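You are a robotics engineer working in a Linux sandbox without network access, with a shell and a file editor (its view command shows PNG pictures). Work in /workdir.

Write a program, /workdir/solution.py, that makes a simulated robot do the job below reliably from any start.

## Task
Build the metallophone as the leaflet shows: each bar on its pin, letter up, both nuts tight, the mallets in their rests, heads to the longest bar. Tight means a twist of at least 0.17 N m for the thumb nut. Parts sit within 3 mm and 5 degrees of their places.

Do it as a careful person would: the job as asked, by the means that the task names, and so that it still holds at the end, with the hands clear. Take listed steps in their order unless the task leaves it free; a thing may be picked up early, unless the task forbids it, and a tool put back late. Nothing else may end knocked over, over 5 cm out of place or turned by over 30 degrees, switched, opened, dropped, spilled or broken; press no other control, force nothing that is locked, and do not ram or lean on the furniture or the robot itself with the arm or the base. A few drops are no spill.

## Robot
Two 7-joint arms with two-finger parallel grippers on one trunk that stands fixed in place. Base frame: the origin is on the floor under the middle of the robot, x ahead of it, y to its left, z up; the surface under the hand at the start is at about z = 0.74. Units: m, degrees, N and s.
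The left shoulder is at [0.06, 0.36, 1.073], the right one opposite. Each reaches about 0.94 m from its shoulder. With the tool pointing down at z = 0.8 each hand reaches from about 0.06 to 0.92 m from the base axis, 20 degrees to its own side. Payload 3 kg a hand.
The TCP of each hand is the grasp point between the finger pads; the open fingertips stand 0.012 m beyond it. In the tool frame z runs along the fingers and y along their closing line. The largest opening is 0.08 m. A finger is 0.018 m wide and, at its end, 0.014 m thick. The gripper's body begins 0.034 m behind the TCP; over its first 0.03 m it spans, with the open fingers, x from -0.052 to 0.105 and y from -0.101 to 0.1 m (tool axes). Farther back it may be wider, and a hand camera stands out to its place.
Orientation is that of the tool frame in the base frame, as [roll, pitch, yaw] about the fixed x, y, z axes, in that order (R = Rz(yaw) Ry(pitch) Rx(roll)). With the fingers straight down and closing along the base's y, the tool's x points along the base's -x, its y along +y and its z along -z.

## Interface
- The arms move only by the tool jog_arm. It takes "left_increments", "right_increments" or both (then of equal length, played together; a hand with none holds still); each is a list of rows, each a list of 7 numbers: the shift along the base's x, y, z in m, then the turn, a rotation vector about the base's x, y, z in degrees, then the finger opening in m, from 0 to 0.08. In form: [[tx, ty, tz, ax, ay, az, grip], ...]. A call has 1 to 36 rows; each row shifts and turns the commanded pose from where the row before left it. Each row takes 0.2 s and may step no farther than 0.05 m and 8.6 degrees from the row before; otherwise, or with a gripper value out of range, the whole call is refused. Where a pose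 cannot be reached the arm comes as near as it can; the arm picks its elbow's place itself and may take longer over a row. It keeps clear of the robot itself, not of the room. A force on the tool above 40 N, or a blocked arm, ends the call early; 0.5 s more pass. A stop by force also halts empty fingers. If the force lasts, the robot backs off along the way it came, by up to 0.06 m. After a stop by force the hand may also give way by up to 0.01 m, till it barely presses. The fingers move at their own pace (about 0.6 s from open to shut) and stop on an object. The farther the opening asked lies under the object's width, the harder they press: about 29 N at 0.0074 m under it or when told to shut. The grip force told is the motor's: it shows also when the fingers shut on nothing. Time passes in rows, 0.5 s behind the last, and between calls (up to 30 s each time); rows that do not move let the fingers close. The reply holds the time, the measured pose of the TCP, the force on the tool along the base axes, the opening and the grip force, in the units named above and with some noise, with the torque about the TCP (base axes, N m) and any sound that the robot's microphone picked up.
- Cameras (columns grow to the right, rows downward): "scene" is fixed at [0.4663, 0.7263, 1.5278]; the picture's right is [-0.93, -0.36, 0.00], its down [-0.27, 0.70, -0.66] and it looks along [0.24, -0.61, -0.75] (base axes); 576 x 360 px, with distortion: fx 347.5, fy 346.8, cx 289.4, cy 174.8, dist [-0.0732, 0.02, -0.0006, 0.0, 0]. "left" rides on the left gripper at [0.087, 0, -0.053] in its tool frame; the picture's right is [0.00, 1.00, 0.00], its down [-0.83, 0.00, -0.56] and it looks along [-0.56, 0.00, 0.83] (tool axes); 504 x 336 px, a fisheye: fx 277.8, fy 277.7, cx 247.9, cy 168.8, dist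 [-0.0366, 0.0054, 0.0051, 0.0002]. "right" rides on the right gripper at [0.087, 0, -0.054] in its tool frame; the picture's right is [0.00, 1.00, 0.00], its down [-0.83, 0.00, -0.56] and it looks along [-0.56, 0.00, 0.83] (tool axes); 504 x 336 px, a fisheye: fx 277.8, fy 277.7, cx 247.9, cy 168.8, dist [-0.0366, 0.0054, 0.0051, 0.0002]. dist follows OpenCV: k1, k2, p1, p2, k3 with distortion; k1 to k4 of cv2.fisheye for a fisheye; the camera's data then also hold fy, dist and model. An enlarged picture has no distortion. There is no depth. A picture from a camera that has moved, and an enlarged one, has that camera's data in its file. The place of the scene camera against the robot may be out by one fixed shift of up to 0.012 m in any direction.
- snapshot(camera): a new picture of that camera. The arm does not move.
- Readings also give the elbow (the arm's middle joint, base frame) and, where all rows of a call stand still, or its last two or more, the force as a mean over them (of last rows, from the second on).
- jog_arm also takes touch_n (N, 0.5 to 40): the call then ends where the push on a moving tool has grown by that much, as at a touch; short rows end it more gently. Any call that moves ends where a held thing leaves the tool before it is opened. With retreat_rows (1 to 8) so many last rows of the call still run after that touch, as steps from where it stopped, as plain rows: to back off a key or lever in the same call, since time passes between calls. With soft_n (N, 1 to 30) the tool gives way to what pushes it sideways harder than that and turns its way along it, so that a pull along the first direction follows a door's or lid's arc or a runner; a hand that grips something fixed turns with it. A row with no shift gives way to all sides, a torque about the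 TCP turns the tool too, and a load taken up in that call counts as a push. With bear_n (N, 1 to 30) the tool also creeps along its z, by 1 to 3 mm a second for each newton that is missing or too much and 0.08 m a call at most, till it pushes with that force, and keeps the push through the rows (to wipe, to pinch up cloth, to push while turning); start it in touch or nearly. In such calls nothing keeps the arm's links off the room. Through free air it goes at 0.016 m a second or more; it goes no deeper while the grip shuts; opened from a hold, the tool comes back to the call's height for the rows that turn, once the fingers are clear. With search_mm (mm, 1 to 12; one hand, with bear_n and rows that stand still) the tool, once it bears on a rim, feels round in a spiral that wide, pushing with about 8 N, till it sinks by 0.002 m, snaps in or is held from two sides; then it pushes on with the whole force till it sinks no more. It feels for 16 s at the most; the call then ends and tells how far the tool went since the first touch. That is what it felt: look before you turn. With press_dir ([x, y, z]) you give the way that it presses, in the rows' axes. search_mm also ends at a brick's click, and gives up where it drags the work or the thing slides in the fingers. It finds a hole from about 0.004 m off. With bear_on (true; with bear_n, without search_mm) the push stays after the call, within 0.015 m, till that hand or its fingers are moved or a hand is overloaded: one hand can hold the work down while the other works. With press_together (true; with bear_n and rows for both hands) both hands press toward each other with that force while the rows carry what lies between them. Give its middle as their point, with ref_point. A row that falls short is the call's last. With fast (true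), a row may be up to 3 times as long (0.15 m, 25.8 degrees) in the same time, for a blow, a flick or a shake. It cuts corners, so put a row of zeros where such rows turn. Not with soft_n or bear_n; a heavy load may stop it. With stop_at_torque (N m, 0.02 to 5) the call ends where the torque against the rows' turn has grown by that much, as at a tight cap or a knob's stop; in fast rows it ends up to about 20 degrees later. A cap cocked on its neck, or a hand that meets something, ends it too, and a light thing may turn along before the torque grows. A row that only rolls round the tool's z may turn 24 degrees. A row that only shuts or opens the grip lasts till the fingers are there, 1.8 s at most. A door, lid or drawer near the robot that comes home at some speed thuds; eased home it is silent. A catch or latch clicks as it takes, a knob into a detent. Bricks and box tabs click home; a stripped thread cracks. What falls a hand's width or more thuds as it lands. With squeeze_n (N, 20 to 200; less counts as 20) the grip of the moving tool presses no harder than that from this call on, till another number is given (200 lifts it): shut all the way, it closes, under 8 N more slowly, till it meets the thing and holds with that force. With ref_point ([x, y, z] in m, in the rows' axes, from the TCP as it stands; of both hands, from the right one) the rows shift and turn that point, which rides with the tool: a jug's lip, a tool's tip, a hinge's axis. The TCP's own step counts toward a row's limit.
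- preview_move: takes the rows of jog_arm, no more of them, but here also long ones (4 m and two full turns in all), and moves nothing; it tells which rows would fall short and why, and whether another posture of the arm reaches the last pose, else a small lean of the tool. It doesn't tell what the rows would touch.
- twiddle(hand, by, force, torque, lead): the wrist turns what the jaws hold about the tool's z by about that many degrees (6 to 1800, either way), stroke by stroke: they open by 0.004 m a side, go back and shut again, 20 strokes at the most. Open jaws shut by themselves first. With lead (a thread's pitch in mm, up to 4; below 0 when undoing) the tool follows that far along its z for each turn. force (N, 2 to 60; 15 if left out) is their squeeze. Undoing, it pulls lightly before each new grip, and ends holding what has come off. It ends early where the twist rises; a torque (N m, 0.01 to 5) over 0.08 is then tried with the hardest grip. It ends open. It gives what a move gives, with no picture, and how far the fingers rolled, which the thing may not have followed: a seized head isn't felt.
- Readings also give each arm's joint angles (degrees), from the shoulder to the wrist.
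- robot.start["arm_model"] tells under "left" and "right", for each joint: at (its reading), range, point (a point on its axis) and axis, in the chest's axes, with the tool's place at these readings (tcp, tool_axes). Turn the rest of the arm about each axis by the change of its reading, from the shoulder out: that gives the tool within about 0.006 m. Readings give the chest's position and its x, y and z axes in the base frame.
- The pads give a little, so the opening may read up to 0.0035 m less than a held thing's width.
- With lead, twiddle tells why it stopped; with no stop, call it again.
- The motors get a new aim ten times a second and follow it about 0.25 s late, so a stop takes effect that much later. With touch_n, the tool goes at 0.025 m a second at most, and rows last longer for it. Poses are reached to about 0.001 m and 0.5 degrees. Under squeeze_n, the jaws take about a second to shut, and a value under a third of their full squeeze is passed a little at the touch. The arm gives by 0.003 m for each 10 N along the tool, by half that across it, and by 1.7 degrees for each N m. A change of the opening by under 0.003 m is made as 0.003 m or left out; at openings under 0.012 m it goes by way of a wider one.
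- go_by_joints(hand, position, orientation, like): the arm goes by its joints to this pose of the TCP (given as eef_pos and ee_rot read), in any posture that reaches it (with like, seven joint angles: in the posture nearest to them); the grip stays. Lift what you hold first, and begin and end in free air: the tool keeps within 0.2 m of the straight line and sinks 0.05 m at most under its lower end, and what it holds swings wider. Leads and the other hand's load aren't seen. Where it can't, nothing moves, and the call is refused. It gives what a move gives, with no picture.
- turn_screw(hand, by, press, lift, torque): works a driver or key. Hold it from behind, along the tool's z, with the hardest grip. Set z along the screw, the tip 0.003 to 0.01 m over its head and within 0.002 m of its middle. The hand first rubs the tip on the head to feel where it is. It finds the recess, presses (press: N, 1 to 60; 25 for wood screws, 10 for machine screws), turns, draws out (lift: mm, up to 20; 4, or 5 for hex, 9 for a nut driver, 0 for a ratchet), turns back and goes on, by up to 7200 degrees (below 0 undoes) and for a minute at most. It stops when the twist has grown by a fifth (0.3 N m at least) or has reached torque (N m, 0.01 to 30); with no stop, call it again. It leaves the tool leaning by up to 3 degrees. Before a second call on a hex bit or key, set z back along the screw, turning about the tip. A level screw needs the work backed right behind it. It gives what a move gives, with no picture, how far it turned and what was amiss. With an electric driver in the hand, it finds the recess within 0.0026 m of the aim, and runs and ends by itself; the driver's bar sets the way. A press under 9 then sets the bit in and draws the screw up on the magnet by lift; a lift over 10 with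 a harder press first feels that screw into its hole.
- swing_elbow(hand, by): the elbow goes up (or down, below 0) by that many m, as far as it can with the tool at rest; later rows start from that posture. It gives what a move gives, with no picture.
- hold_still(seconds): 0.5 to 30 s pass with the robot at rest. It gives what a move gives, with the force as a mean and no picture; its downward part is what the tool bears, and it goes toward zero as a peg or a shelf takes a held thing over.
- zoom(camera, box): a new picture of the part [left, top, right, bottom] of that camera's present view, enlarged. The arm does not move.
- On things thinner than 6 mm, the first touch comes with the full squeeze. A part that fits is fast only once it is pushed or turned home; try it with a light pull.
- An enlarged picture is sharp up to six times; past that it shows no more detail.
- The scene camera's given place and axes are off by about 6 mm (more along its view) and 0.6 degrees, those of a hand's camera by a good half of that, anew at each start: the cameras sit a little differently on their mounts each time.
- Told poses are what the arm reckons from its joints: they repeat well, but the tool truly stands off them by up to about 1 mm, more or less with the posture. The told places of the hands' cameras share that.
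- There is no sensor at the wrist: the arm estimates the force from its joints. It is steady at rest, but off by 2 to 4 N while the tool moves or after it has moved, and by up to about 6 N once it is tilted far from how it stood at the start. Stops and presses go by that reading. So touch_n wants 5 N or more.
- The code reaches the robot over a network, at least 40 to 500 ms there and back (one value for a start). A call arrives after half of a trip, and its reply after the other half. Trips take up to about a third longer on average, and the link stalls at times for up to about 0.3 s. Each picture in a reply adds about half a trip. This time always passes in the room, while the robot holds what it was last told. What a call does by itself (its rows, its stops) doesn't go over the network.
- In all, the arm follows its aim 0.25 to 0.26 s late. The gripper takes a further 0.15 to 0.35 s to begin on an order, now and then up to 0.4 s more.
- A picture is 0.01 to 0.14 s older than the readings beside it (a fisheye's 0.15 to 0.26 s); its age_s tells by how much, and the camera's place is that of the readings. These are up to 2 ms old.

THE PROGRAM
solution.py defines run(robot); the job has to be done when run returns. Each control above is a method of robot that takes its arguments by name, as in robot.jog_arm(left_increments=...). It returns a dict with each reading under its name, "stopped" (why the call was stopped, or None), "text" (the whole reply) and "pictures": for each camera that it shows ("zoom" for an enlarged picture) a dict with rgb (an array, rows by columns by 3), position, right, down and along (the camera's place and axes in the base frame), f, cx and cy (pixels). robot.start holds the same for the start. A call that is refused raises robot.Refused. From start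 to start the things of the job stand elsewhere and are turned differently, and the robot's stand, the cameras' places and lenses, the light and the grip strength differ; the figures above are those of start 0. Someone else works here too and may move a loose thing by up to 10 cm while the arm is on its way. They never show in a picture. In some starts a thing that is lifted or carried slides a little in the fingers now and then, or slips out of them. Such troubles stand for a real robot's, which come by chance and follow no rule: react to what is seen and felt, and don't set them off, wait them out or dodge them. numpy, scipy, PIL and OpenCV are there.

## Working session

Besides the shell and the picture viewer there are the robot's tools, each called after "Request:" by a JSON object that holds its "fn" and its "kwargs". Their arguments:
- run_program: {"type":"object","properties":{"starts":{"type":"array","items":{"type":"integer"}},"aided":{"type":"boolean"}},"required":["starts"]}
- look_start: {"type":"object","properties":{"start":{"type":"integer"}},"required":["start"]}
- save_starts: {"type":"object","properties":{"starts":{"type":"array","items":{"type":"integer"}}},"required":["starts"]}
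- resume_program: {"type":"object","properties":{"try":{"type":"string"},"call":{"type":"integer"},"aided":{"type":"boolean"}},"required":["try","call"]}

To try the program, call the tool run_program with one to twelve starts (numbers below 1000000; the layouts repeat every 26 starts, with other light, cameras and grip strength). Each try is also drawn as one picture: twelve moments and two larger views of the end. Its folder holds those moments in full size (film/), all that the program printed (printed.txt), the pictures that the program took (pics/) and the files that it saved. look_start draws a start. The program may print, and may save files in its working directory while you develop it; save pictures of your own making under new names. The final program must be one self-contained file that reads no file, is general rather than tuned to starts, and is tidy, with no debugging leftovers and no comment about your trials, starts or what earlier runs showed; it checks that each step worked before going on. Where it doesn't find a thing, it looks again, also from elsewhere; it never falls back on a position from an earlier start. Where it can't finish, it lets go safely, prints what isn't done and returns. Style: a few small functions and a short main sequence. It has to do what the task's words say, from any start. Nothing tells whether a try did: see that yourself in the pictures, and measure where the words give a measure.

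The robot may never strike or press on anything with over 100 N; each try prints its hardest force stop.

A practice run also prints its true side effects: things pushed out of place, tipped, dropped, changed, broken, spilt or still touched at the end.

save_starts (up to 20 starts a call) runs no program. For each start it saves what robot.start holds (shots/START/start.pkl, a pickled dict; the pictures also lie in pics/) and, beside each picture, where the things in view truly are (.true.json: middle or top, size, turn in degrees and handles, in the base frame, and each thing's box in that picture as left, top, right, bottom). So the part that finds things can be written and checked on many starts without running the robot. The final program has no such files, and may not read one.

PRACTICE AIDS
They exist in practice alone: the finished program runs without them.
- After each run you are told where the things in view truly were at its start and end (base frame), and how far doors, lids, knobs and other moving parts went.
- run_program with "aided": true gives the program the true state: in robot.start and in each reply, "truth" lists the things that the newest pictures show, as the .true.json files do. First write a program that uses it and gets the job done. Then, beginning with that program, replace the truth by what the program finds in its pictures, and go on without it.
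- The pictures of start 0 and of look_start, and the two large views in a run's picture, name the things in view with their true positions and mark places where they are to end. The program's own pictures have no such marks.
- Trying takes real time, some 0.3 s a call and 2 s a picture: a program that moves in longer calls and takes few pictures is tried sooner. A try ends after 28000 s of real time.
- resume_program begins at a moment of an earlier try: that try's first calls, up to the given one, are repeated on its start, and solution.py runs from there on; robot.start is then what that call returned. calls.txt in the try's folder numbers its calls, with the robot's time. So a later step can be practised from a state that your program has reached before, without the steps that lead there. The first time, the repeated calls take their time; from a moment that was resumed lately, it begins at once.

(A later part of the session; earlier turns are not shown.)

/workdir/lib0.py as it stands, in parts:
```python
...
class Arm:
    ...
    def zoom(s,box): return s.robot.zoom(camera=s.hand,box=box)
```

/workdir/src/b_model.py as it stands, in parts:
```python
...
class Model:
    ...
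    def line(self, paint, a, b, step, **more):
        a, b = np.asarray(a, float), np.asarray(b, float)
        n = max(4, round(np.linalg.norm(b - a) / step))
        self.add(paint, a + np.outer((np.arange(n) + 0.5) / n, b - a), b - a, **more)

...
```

View /workdir/tmp/m.png

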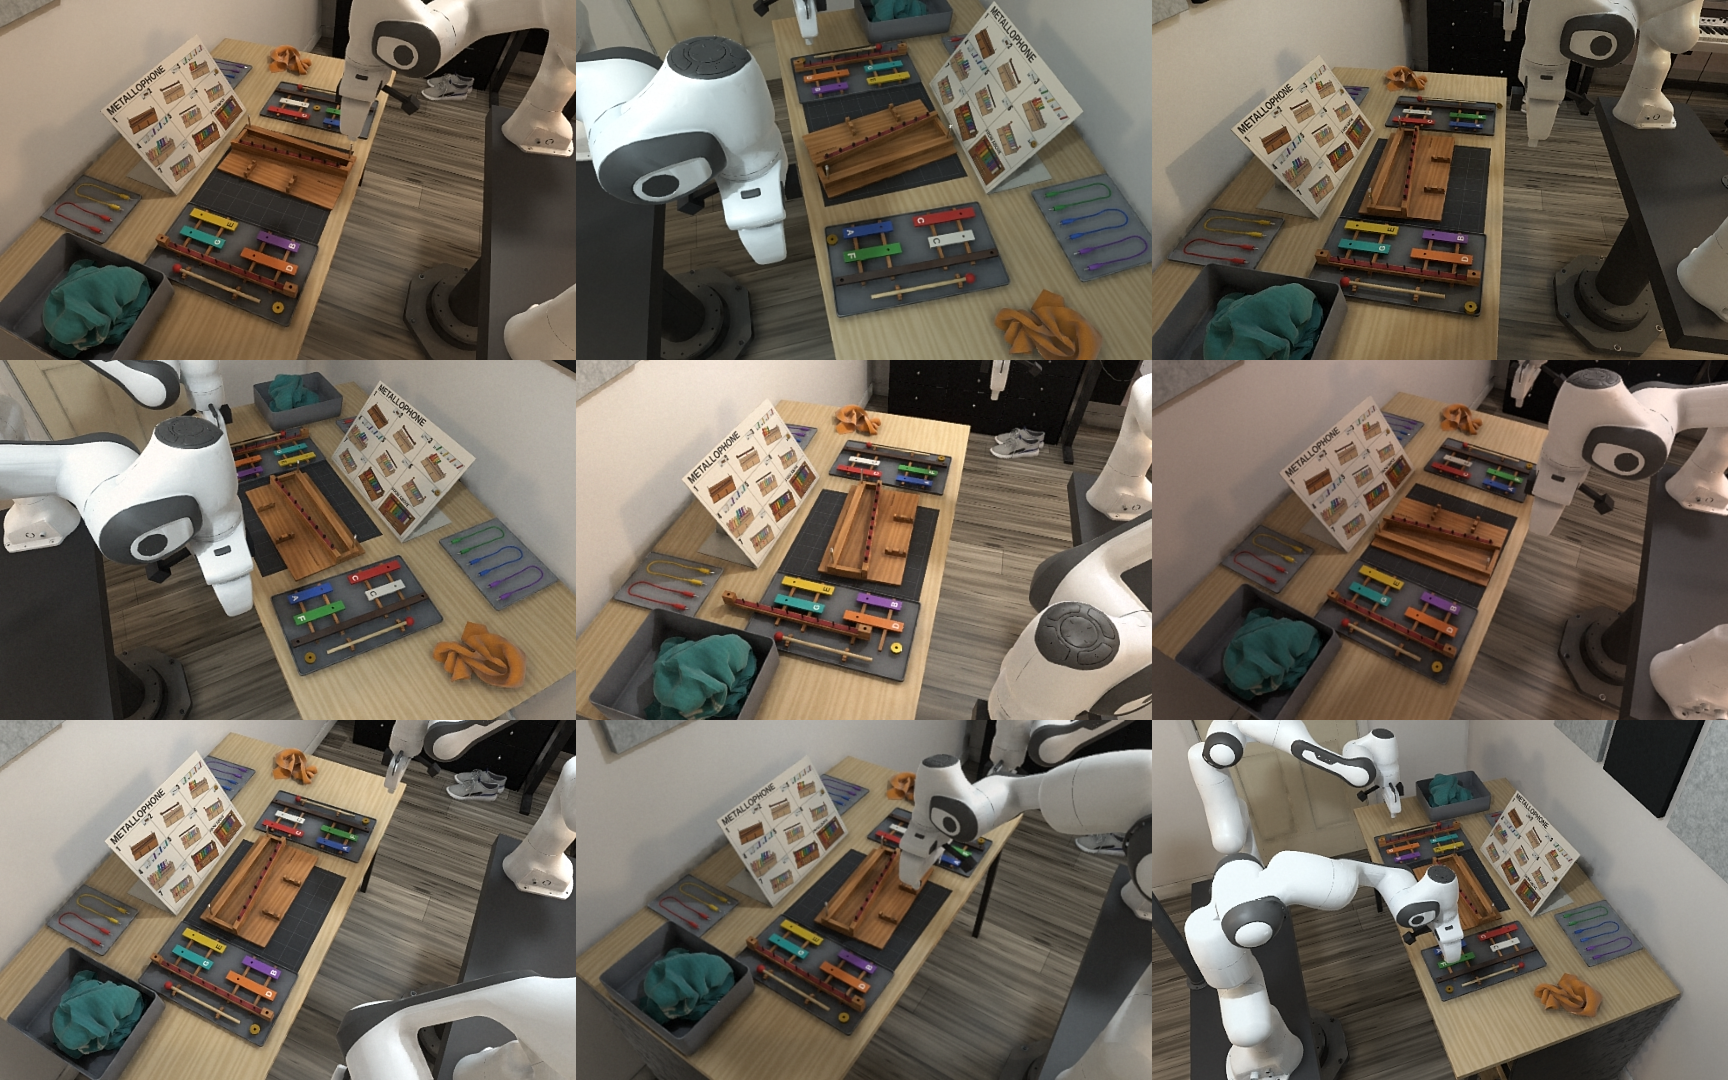

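```bash
cd /workdir && grep -h -E "twists|twiddle" runs/025_start5/log.txt runs/025_start17/log.txt runs/02[0-4]*/log.txt | cut -c1-330
```

```text
553 t910 TEXT twiddle fingers rolled: 900.0 / strokes: 7
562 t985 TEXT twiddle fingers rolled: 1080.0 / strokes: 7
564 t1016 STOP twiddle the twist at the wrist rose to the torque asked for
564 t1016 TEXT twiddle fingers rolled: 194.0 / strokes: 4
586 t1034 twists [0.02 -0.07 -0.12 -0.13 -0.1 -0.09 -0.04 0.07 -0.17 -0.21 -0.04 -0.18 -0.23 -0.24 0.19 0.24 0.23 0.11 0.08 0.09] 0.0235
595 t1062 STOP twiddle the twist at the wrist rose to the torque asked for
595 t1062 TEXT twiddle fingers rolled: 96.0 / strokes: 3
617 t1084 twists [-0.02 0.15 0.16 0.15 0.14 0.03 0.13 0.03 -0.19 -0.05 0.05 -0.04 -0.27 -0.15 -0.18 0.02 0.04 0.24 0.15 0.1] 0.0232
626 t1121 STOP twiddle the twist at the wrist rose to the torque asked for
626 t1121 TEXT twiddle fingers rolled: 122.0 / strokes: 4
648 t1142 twists [0.1 0.09 0.11 0.11 0.02 -0.15 0.04 -0.06 -0.15 0.07 -0.1 -0.11 -0.07 -0.11 -0.06 -0.21 -0.22 -0.05 0.11 0.09] 0.0229
657 t1171 STOP twiddle the twist at the wrist rose to the torque asked for
657 t1171 TEXT twiddle fingers rolled: 138.0 / strokes: 3
679 t1191 twists [-0.01 0.06 0.11 -0.08 -0.09 -0.06 0.03 -0.07 -0.05 -0.05 -0.07 -0.19 -0.2 -0.29 -0.23 -0.06 -0.16 -0.11 0.04 0.11] 0.0229
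688 t1217 STOP twiddle the twist at the wrist rose to the torque asked for
688 t1217 TEXT twiddle fingers rolled: 48.0 / strokes: 2
710 t1235 twists [0.08 -0.06 -0.21 -0.03 0.06 0.21 0.21 0.05 -0.06 -0.16 -0.09 -0.05 -0.02 0.08 -0.19 -0.17 -0.18 -0.1 0.03 0.06] 0.0229
546 t1033 TEXT twiddle fingers rolled: 900.0 / strokes: 7
555 t1112 TEXT twiddle fingers rolled: 1080.0 / strokes: 7
557 t1144 STOP twiddle the twist at the wrist rose to the torque asked for
557 t1144 TEXT twiddle fingers rolled: 194.0 / strokes: 4
574 t1162 twists [0.16 0.05 0.12 0.08 0.04 0.1 0.11 0.12 0.01 -0.01 0.05 0.19 0.35 0.38 0.22] 0.0231
604 t1260 TEXT twiddle fingers rolled: 900.0 / strokes: 6
614 t1346 TEXT twiddle fingers rolled: 1080.0 / strokes: 7
616 t1414 TEXT twiddle fingers rolled: 537.0 / strokes: 8
624 t1422 twists [0.03 0.0 0.11 0.21 0.36 0.42] 0.0227
527 t868 TEXT twiddle fingers rolled: 1040.0 / strokes: 7
527 t868 twiddled (-0.49 0.27 2.98 0.38 -0.91 -140.36) (0.8 1.7 -0.1) 0.0384 [-0.34 0.04 0.04]
530 t930 TEXT twiddle fingers rolled: 900.0 / strokes: 6
530 t930 twiddled (0.01 0.46 1.98 -0.11 -1.09 -141.06) (0.7 0.1 -0.3) 0.0376 [-0.11 0.01 -0.01]
533 t966 STOP twiddle the twist at the wrist rose to the torque asked for
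533 t966 TEXT twiddle fingers rolled: 300.0 / strokes: 4
533 t966 twiddled (0.21 0.25 1.68 -1.08 -0.48 -41.56) (-0.7 -0.6 -0.4) 0.0361 [0.01 -0.13 0.01]
536 t1020 STOP twiddle the twist at the wrist rose to the torque asked for
536 t1020 TEXT twiddle fingers rolled: 599.0 / strokes: 6
536 t1020 twiddled (0.31 -0.34 2.19 -0.91 -0.33 -43.16) (2.5 0.8 0.8) 0.0361 [-0.1 0.13 0.14]
627 t1084 TEXT twiddle fingers rolled: 300.0 / strokes: 3
628 t1084 twiddle 0.35 0.13 29.5 0.038 111.0
629 t1122 TEXT twiddle fingers rolled: 300.0 / strokes: 4
630 t1122 twiddle 0.5 0.05 80.1 0.0376 110.0
631 t1152 TEXT twiddle fingers rolled: 300.0 / strokes: 4
632 t1152 twiddle 0.5 0.13 -49.3 0.0369 110.0
535 t879 TEXT twiddle fingers rolled: 1040.0 / strokes: 7
544 t948 TEXT twiddle fingers rolled: 900.0 / strokes: 6
566 t972 twists [0.01 0.03 0.07 0.13 0.14 -0.02 0.0 0.04 0.06 0.06 0.02 0.07 0.06 0.01 0.06 0.12 0.15 0.11 0.07 -0.03] 0.0224
575 t1009 STOP twiddle the twist at the wrist rose to the torque asked for
575 t1009 TEXT twiddle fingers rolled: 156.0 / strokes: 4
585 t1022 twists [0.1 -0.01 -0.07 -0.06 0.13 0.4 0.27 0.49] 0.0224
619 t1128 TEXT twiddle fingers rolled: 1080.0 / strokes: 7
628 t1197 TEXT twiddle fingers rolled: 900.0 / strokes: 6
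650 t1221 twists [0.03 0.03 0.04 0.11 0.13 0.07 0.08 0.03 0.05 -0.01 -0.04 -0.01 0.0 -0.04 -0.05 -0.08 -0.02 0.0 -0.01 -0.01] 0.0239
659 t1259 STOP twiddle the twist at the wrist rose to the torque asked for
659 t1259 TEXT twiddle fingers rolled: 149.0 / strokes: 4
664 t1267 twists [0.34 0.41 0.49] 0.0224
```

```bash
cd /workdir && grep -n -E "=====|offset|fit#.*(strip|frame)" runs/025_start0/log.txt | sed -n '/keeper strip/,$p' | cut -c1-170 | head -60
```

```text
274:422 t846 ===== keeper strip
277:433 t867   fit#129 keeper strip 0.84 [747.7 -271.4 753.4|-1.2 -0.1 1.6] d (1.1 0.3 1.9 0.6 0.4 0.1) err (-0.3 0.7 -0.6) tilt 0
278:438 t874   fit#130 keeper strip 0.81 [747.5 -271.0 753.5|-0.2 -0.1 1.6] d (-0.1 0.3 0.2 1 0 0) err (-0.5 1 -0.5) tilt 0
280:446 t890   fit#131 keeper strip 0.71 [750.1 83.7 875.7|0.1 -0.3 90.4] d (-0 1.2 0.3 -0.1 -0.2 0.1) err (-1.9 -0.3 -0.3) tilt 0
282:446 t890   fit#132 frame 0.5 [679.2 82.3 741.3|-0.0 -0.1 -89.6] d (0.1 0.1 -0.1 0 -0 -0.4) err (-0.8 -0.7 1.8) tilt 0
284:449 t894   fit#133 keeper strip 0.84 [751.3 83.0 836.1|-0.2 0.5 90.1] d (0.1 0.2 -0.7 -0 0.4 -0.3) err (-1.7 0.1 -0.9) tilt 0
286:449 t894   fit#134 frame 0.4 [678.2 82.8 741.4|-0.0 -0.1 -89.7] d (-0.5 -0.9 0.1 -0 -0 -0.1) err (-1.7 -0.2 1.9) tilt 0
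288:453 t899   fit#135 keeper strip 0.89 [750.0 83.1 836.5|0.0 0.1 90.1] d (0 0.2 -0.3 -0 0.1 0) err (-2 0.1 -0.5) tilt 0
290:453 t899   fit#136 frame 0.45 [678.7 82.3 741.4|-0.0 -0.1 -89.5] d (0.4 0.4 0 -0 -0 0.2) err (-1.3 -0.6 1.9) tilt 0
292:457 t904   fit#137 keeper strip 0.83 [751.1 82.9 836.4|0.0 0.0 90.6] d (0 -0.2 0.4 0 -0.1 -0) err (-1.9 -0.1 -0.6) tilt 0
294:457 t904   fit#138 frame 0.44 [678.4 82.9 741.5|-0.0 -0.1 -89.6] d (-0.5 -0.3 0 -0 -0 -0.1) err (-1.6 -0.1 2) tilt 0
296:461 t909   fit#139 keeper strip 0.9 [750.1 83.6 836.6|0.0 0.1 90.6] d (0 0.2 -0.2 -0 0.1 0) err (-1.9 0.6 -0.4) tilt 0
298:461 t909   fit#140 frame 0.45 [678.4 82.7 741.5|-0.0 -0.1 -89.6] d (0.2 -0 0 -0 0 0) err (-1.6 -0.3 2) tilt 0
300:468 t945   fit#141 keeper strip 0.96 [750.6 83.8 808.5|0.1 0.1 90.2] d (0 -0.1 0.1 0 0.1 -0) err (-2.4 -0.2 -0.5) tilt 0
303:481 t969   fit#142 frame 0.43 [677.8 82.0 741.4|-0.0 -0.1 -89.8] d (0.7 -0.5 -0.1 0 -0 -0.2) err (-2.2 -0.9 1.9) tilt 0
304:481 t969   fit#143 keeper strip 0.63 [749.9 83.9 812.2|-1.3 -1.6 90.4] d (0.6 0.5 3.7 -1.3 -1.7 -0.1) err (-3.3 -0.3 5.2) tilt 0
305:481 t969 offset keeper strip (-1.49 0.02 3.86 1.29 1.67 0.12)
307:490 t986   fit#144 keeper strip 0.58 [753.5 83.4 808.1|1.2 0.9 -89.4] d (0.6 3.5 -4.2 -0.1 -0.7 0.2) err (0.4 -0.7 1.1) tilt 0
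308:494 t992   fit#145 keeper strip 0.62 [753.5 83.4 808.0|1.2 0.8 -89.5] d (0 0 -0.1 0 -0 -0) err (0.4 -0.7 1) tilt 0
310:502 t1005   fit#146 keeper strip 0.91 [750.4 82.2 875.5|-0.1 -0.0 -89.8] d (0 0.7 -0.8 -0.1 -0 -0.2) err (0.4 0.2 0.5) tilt 0
312:502 t1005   fit#147 frame 0.59 [681.1 81.0 741.5|-0.0 -0.1 -89.4] d (1.1 3.2 0.1 -0 -0 0.4) err (0.1 -2 2) tilt 0
314:505 t1008   fit#148 keeper strip 0.93 [753.5 82.2 836.8|-0.1 0.1 -89.1] d (0 -0 0.2 0 -0 0.1) err (0.5 0.2 -0.2) tilt 0
316:505 t1008   fit#149 frame 0.57 [681.0 81.6 741.6|-0.0 -0.1 -89.3] d (-0.6 -0 0.1 -0 -0 0) err (0 -1.4 2.1) tilt 0
318:509 t1014   fit#150 keeper strip 0.92 [753.5 82.1 836.8|-0.2 0.1 -89.1] d (-0 0.1 -0.1 -0 0 0) err (0.5 0.1 -0.2) tilt 0
320:509 t1014   fit#151 frame 0.59 [681.1 81.7 741.6|-0.0 -0.1 -89.3] d (-0.1 0.1 0 -0 -0 0) err (0.1 -1.3 2.1) tilt 0
322:513 t1019   fit#152 keeper strip 0.91 [753.3 82.6 836.2|-0.0 -0.3 -89.4] d (-0 0.2 0.1 -0 -0 0.1) err (0.3 -0.4 0.2) tilt 0
324:513 t1019   fit#153 frame 0.61 [681.2 81.3 741.6|-0.0 -0.1 -89.3] d (0.4 0.1 0 -0 -0 -0) err (0.2 -1.7 2.1) tilt 0
326:520 t1054   fit#154 keeper strip 0.93 [752.8 82.5 809.1|0.3 0.0 -89.2] d (-0 0.1 0.5 -0 -0 0.1) err (0.8 0.5 1.1) tilt 0
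329:532 t1071   fit#155 frame 0.49 [681.6 80.6 741.7|-0.0 -0.1 -89.6] d (0.7 0.3 0.1 -0 0 -0.3) err (1.6 -2.4 2.2) tilt 0
330:532 t1071   fit#156 keeper strip 0.62 [753.2 80.4 805.1|-0.8 -0.1 -89.5] d (1.8 -0.1 -3.5 -0.7 -0 -0.2) err (1.3 -2.6 -1.9) tilt 0
331:532 t1071 offset keeper strip (0.8 -0.4 -3.62 -0.73 -0 0.08)
333:541 t1087   fit#157 keeper strip 0.53 [753.1 83.3 809.4|0.7 0.8 -89.4] d (-2.9 -0.1 4.3 1.5 0.8 0.1) err (1.1 0.3 2.4) tilt 0
334:545 t1093   fit#158 keeper strip 0.6 [753.4 83.7 808.5|3.0 1.2 -89.3] d (-0.4 0.3 -0.9 2.3 0.5 0.1) err (1.1 0.6 1.5) tilt 0
336:553 t1105   fit#159 keeper strip 0.92 [754.6 81.0 875.6|-0.3 -0.2 -89.6] d (0 1 -1.2 -0.2 -0.3 -0.1) err (0.6 1 0.6) tilt 0
338:553 t1105   fit#160 frame 0.65 [681.6 81.3 741.8|-0.0 -0.1 -89.3] d (-0.7 0 0 -0 -0 0.3) err (0.6 -1.6 2.3) tilt 0
340:556 t1109   fit#161 keeper strip 0.91 [753.9 82.2 836.4|-0.2 -0.2 -89.5] d (0 -0.1 0 0 0 0.1) err (0.9 1.2 0.4) tilt 0
342:556 t1109   fit#162 frame 0.61 [681.6 81.6 741.7|-0.0 -0.1 -89.3] d (-0.3 -0 -0 -0 -0 -0) err (0.6 -1.4 2.2) tilt 0
344:560 t1114   fit#163 keeper strip 0.91 [753.7 82.1 836.7|-0.3 -0.2 -89.5] d (-0 0.1 -0.2 -0 -0 0) err (0.7 1.1 0.7) tilt 0
346:560 t1114   fit#164 frame 0.61 [681.6 81.5 741.7|-0.0 -0.1 -89.3] d (0.1 -0 -0 -0 -0 -0) err (0.6 -1.4 2.2) tilt 0
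348:567 t1150   fit#165 keeper strip 0.9 [754.0 82.8 809.3|-0.0 -0.1 -89.1] d (0 -0.1 0 0 -0.1 0.1) err (1 0.8 0.3) tilt 0
351:579 t1167   fit#166 frame 0.47 [681.9 80.6 741.8|-0.0 -0.1 -89.7] d (0.9 0.3 0 -0 0 -0.4) err (0.9 -1.4 2.3) tilt 0
352:579 t1167   fit#167 keeper strip 0.6 [753.6 80.0 805.3|0.0 -0.1 -89.7] d (2.5 -0 -3.4 0.1 -0.1 -0.4) err (1.6 -2 -1.7) tilt 0
353:579 t1167 offset keeper strip (1.01 -0.32 -3.43 0.07 -0.06 0.05)
355:588 t1184   fit#168 keeper strip 0.56 [753.4 83.2 808.0|2.7 1.3 -89.4] d (-3.2 -0.2 2.7 2.7 1.4 0.2) err (1.1 1.1 1) tilt 0
356:592 t1189   fit#169 keeper strip 0.65 [753.4 82.0 806.5|3.0 0.7 -89.4] d (1.2 -0.1 -1.5 0.3 -0.6 0.1) err (1.1 -0.1 -0.5) tilt 0
358:600 t1202   fit#170 keeper strip 0.9 [754.8 80.9 877.1|-0.2 0.1 -89.8] d (0 0.6 0.5 -0.1 0.2 -0.1) err (0.8 -0.1 0.1) tilt 0
360:600 t1202   fit#171 frame 0.63 [681.4 80.8 741.8|-0.0 -0.1 -89.3] d (-0.2 -0.5 -0 -0 -0 0.4) err (0.4 -1.1 2.3) tilt 0
362:603 t1206   fit#172 keeper strip 0.9 [753.9 81.8 836.7|-0.2 0.3 -89.2] d (0 0 0.5 -0 0.1 0.1) err (0.9 -0.2 0.7) tilt 0
364:603 t1206   fit#173 frame 0.6 [681.1 81.2 741.8|-0.0 -0.1 -89.4] d (-0.3 -0.3 0 -0 -0 -0.1) err (0.1 -0.8 2.3) tilt 0
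366:607 t1211   fit#174 keeper strip 0.92 [753.1 82.8 836.4|-0.0 -0.4 -89.1] d (0 0.2 -0.7 -0 -0.1 0.1) err (0.2 -0.1 0.4) tilt 0
368:607 t1211   fit#175 frame 0.6 [681.3 81.4 741.8|-0.0 -0.1 -89.4] d (-0.2 0.3 -0 -0 -0 -0) err (0.3 -0.5 2.3) tilt 0
370:611 t1216   fit#176 keeper strip 0.95 [753.5 82.3 837.1|-0.0 -0.4 -89.5] d (0 -0.1 0 0 -0 0.1) err (0.5 -0.6 0.1) tilt 0
372:611 t1216   fit#177 frame 0.59 [681.4 81.3 741.8|-0.0 -0.1 -89.4] d (0.1 0.1 -0 -0 -0 -0) err (0.5 -0.6 2.3) tilt 0
374:618 t1252   fit#178 keeper strip 0.93 [753.6 81.7 809.3|0.3 -0.1 -89.2] d (0 0 1 -0 0.1 0.2) err (0.6 -0.3 0.3) tilt 0
377:630 t1269   fit#179 frame 0.49 [682.0 80.3 741.9|-0.0 -0.1 -89.7] d (1 0.6 0.1 -0 0 -0.3) err (1.1 -1.7 2.4) tilt 0
378:630 t1269   fit#180 keeper strip 0.62 [753.9 79.4 804.8|-0.4 -0.1 -89.7] d (2.7 0.4 -4 -0.4 -0 -0.2) err (1 -2.6 -2.2) tilt 0
379:630 t1269 offset keeper strip (1.36 -0.14 -4.06 -0.35 -0.04 0.02)
381:639 t1286   fit#181 keeper strip 0.54 [753.7 82.3 809.2|0.9 0.4 -89.7] d (-2.8 -0.3 4.5 1.3 0.5 -0) err (0.6 0.2 2.2) tilt 0
382:643 t1291   fit#182 keeper strip 0.66 [753.9 83.2 808.3|3.2 1.3 -89.3] d (-1 0.2 -1 2.4 0.9 0.3) err (0.6 1.1 1.3) tilt 0
384:651 t1304   fit#183 keeper strip 0.95 [755.2 80.9 876.4|-0.2 -0.2 -89.3] d (0 0.8 -0.7 -0.1 -0.1 0) err (1.2 0.9 0.4) tilt 0
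```

View /workdir/runs/025_start17/film.png

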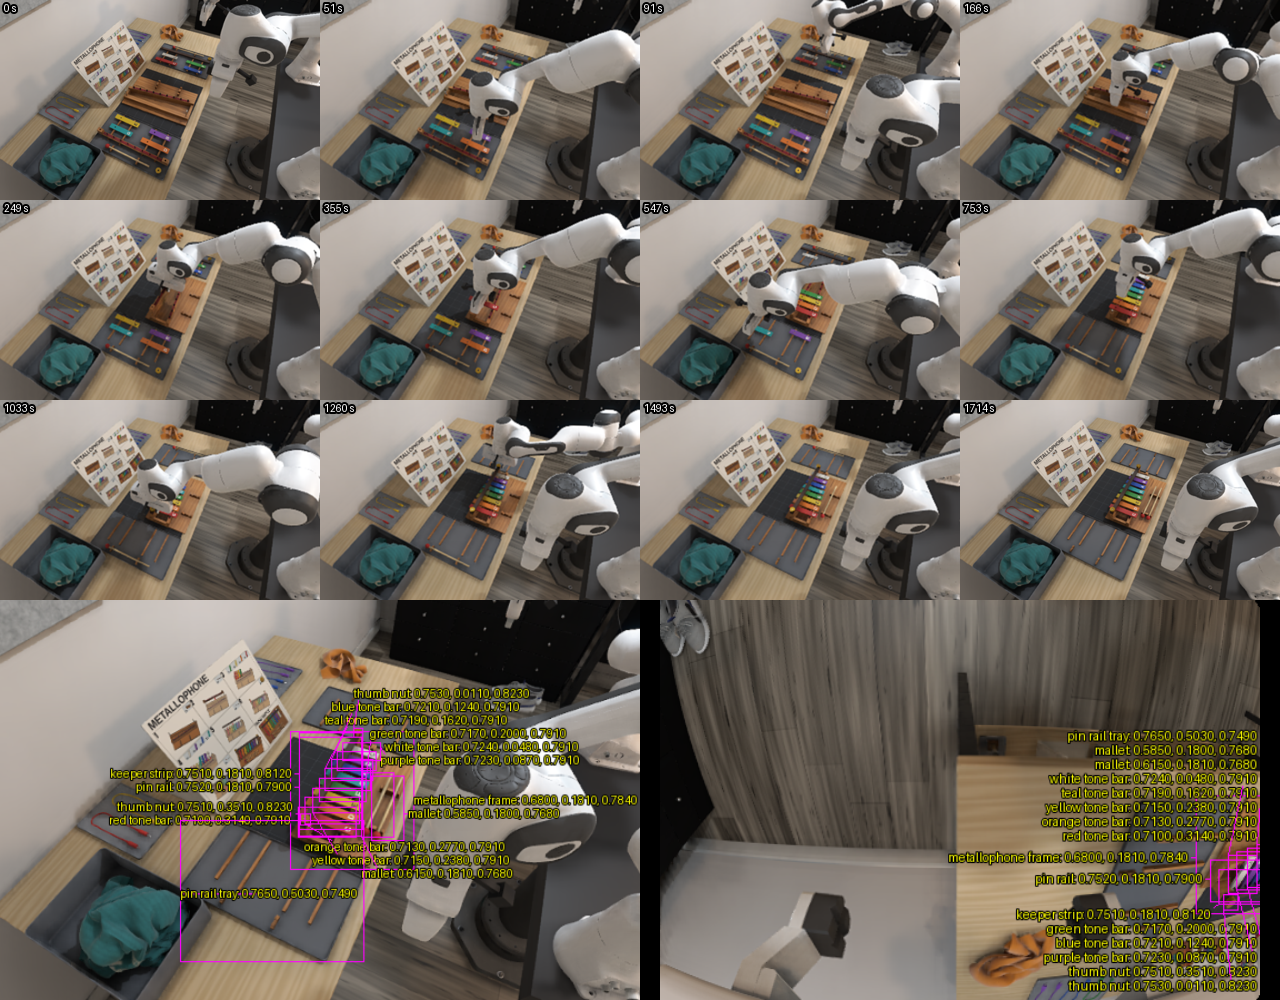

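```bash
cd /workdir && for r in runs/00*; do echo $r $(ls $r/pics 2>/dev/null | grep -c png) $(ls $r/pics | grep -c zoom.png); done; ls pics | head; ls tmp | head -80
```

```text
runs/003_start1 3 0
runs/004_start18 6 3
runs/005_start18 14 9
runs/006_start19 87 73
runs/007_start0 18 2
runs/008_start0 3 0
runs/009_start19 26 13
a.png
b.png
c.png
cal19.npy
cols.pkl
dims.pkl
e.py
e1.py
exp_drift.py
m.png
s134.png
s136.png
sc0.png
sc18.png
sc9.png
sol_013.py
v.py
x1.py
x2.py
```

```bash
cd /workdir && python3 - <<'E'
import cv2,glob,numpy as np
fs=sorted(glob.glob('runs/004*/pics/*zoom.png')+glob.glob('runs/005*/pics/*zoom.png'))
print(fs,[cv2.imread(f).shape for f in fs])
ims=[cv2.resize(cv2.imread(f),(400,400)) for f in fs]
while len(ims)%4: ims.append(ims[0]*0)
cv2.imwrite('tmp/m.png',np.vstack([np.hstack(ims[i:i+4]) for i in range(0,len(ims),4)]))
E
cat runs/005*/solution.py | tail -40
```

```text
['runs/004_start18/pics/001_zoom.png', 'runs/004_start18/pics/002_zoom.png', 'runs/004_start18/pics/003_zoom.png', 'runs/005_start18/pics/006_zoom.png', 'runs/005_start18/pics/008_zoom.png', 'runs/005_start18/pics/009_zoom.png', 'runs/005_start18/pics/010_zoom.png', 'runs/005_start18/pics/011_zoom.png', 'runs/005_start18/pics/012_zoom.png', 'runs/005_start18/pics/013_zoom.png', 'runs/005_start18/pics/014_zoom.png', 'runs/005_start18/pics/015_zoom.png'] [(358, 576, 3), (358, 576, 3), (358, 576, 3), (504, 504, 3), (504, 504, 3), (504, 504, 3), (504, 504, 3), (504, 504, 3), (504, 504, 3), (504, 504, 3), (504, 504, 3), (504, 504, 3)]
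import numpy as np, cv2, pickle
from scipy.spatial.transform import Rotation as Rot
DOWN=np.diag([-1.,1,-1])
def Rz(a): return Rot.from_euler('z',a,degrees=True).as_matrix()
def Ry(a): return Rot.from_euler('y',a,degrees=True).as_matrix()
def Rx(a): return Rot.from_euler('x',a,degrees=True).as_matrix()
class Arm:
    def __init__(s,robot,hand):
        s.robot=robot; s.hand=hand; s.r=robot.start; s.grip=0.08
    @property
    def p(s): return np.array(s.r[s.hand+'_eef_pos'])
    @property
    def R(s): return Rot.from_euler('xyz',s.r[s.hand+'_ee_rot'],degrees=True).as_matrix()
    def jog(s,rows,**k):
        s.r=s.robot.jog_arm(**{s.hand+'_increments':[[float(v) for v in r] for r in rows]},**k)
        h=s.hand
        print('jog',h,len(rows),k,'t',s.r['time_s'],s.r[h+'_eef_pos'],s.r[h+'_ee_rot'],'F',s.r[h+'_contact_force'],'w',s.r[h+'_width'],s.r[h+'_grip_force'],s.r['stopped'])
        return s.r
    def move(s,p,R=None,step=0.04,astep=8,**k):
        d=np.array(p)-s.p
        w=np.zeros(3) if R is None else Rot.from_matrix(R@s.R.T).as_rotvec(degrees=True)
        n=int(max(1,np.ceil(np.linalg.norm(d)/step),np.ceil(np.linalg.norm(w)/astep)))
        rows=[[*(d/n),*(w/n),s.grip]]*n
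        for i in range(0,n,36): s.jog(rows[i:i+36],**k)
        return s.r
    def snap(s): return s.robot.snapshot(camera=s.hand)
    def zoom(s,box): return s.robot.zoom(camera=s.hand,box=box)
def run(robot):
    L=Arm(robot,'left'); Rr=Arm(robot,'right')
    Rr.move([0.5,-0.35,1.05])
    L.move([0.75,0.13,1.05],Ry(-12)@DOWN)
    L.snap()
    L.move([0.78,0.13,1.08],Ry(-25)@DOWN)
    r=L.snap(); print(r['text'])
    for x in (110,200,290):
        for y in (60,130,200):
            L.zoom([x,y,x+120,y+80])
```

View /workdir/tmp/m.png

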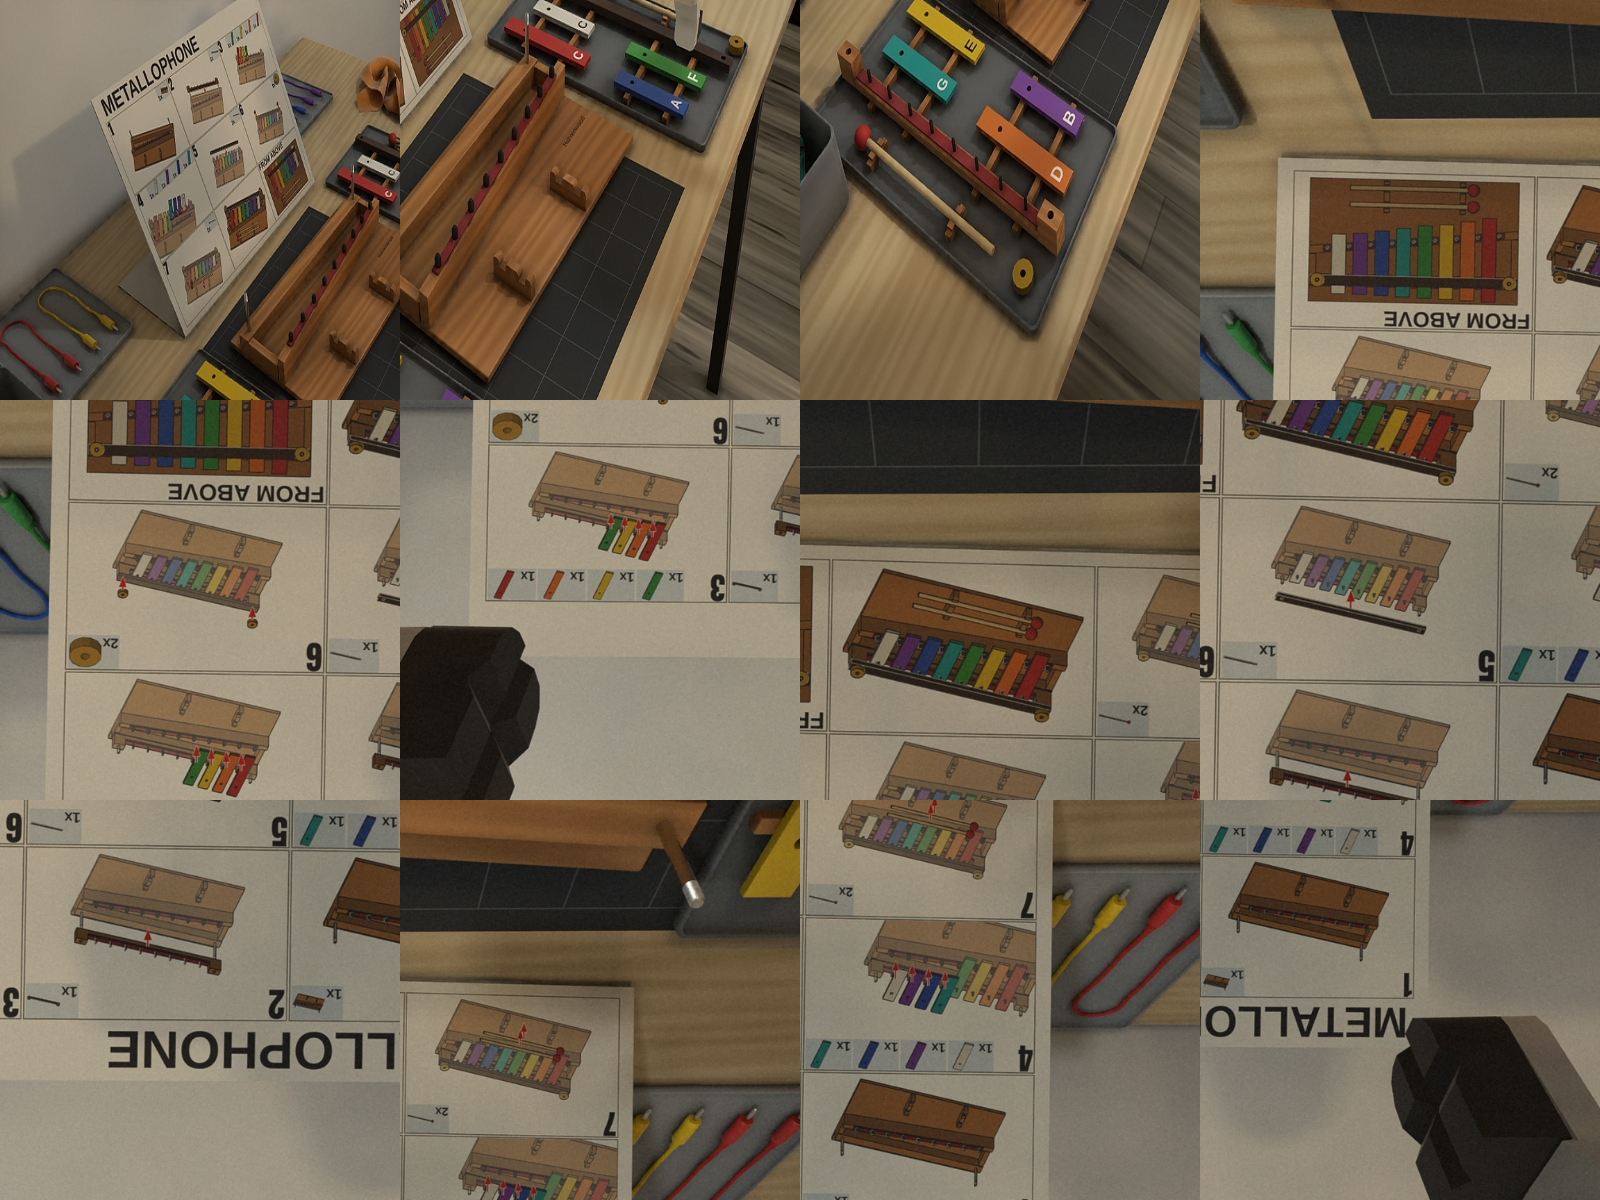

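```bash
cd /workdir && python3 - <<'E'
import cv2,numpy as np
im=cv2.imread('runs/005_start18/pics/006_zoom.png')
g=im.astype(float); m=((g[...,2]-g[...,0])/(g.sum(2)+1)>0.2)|(g.sum(2)<150)
m[:215]=0; m[388:]=0; m[:,:125]=0; m[:,415:]=0
m=cv2.morphologyEx(m.astype(np.uint8),cv2.MORPH_CLOSE,np.ones((25,25)))
c=max(cv2.findContours(m,0,1)[0],key=cv2.contourArea); q=cv2.approxPolyDP(c,5,True)[:,0]; print(q)
c=c[:,0].astype(float)
# fit four lines
q=q[np.argsort(np.arctan2(*(q-q.mean(0)).T[::-1]))].astype(float)
L=[]
for a,b in zip(q,np.roll(q,-1,0)):
    d=(b-a)/np.linalg.norm(b-a); n=np.array([-d[1],d[0]]); s=(c-a)@d/np.linalg.norm(b-a)
    p=c[(abs((c-a)@n)<3)&(s>.1)&(s<.9)]; vx,vy,x,y=cv2.fitLine(p.astype(np.float32),cv2.DIST_HUBER,0,.01,.01).ravel(); L.append(np.cross([x,y,1],[x+vx,y+vy,1]))
P=np.array([np.cross(L[i-1],L[i]) for i in range(4)]); P=P[:,:2]/P[:,2:]; print(P)
S=4
dst=np.array([[185,-110],[-185,-110],[-185,110],[185,110]])*[1,-1]*S+[200*S,120*S]
H=cv2.getPerspectiveTransform(P.astype(np.float32),dst.astype(np.float32))
o=cv2.warpPerspective(np.clip(im*1.8,0,255).astype(np.uint8),H,(400*S,240*S),flags=cv2.INTER_CUBIC)
for x in (-115,-104,-93,-90,-80,45,55,115,-170,170,-133,133):
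    y0,y1=((-100,-97),(-84,-76))[1] if abs(x)<120 else (40,100)
    cv2.line(o,(int((200+x)*S),(120-y0)*S),(int((200+x)*S),(120-y1)*S),(255,255,0),1)
cv2.imwrite('tmp/m.png',o)
E
```

```text
[[139 224]
 [136 378]
 [399 383]
 [401 231]]
[[139.44495134 223.81395264]
 [401.51135186 230.76644079]
 [398.64939814 383.47544358]
 [136.38539214 378.14386555]]
```

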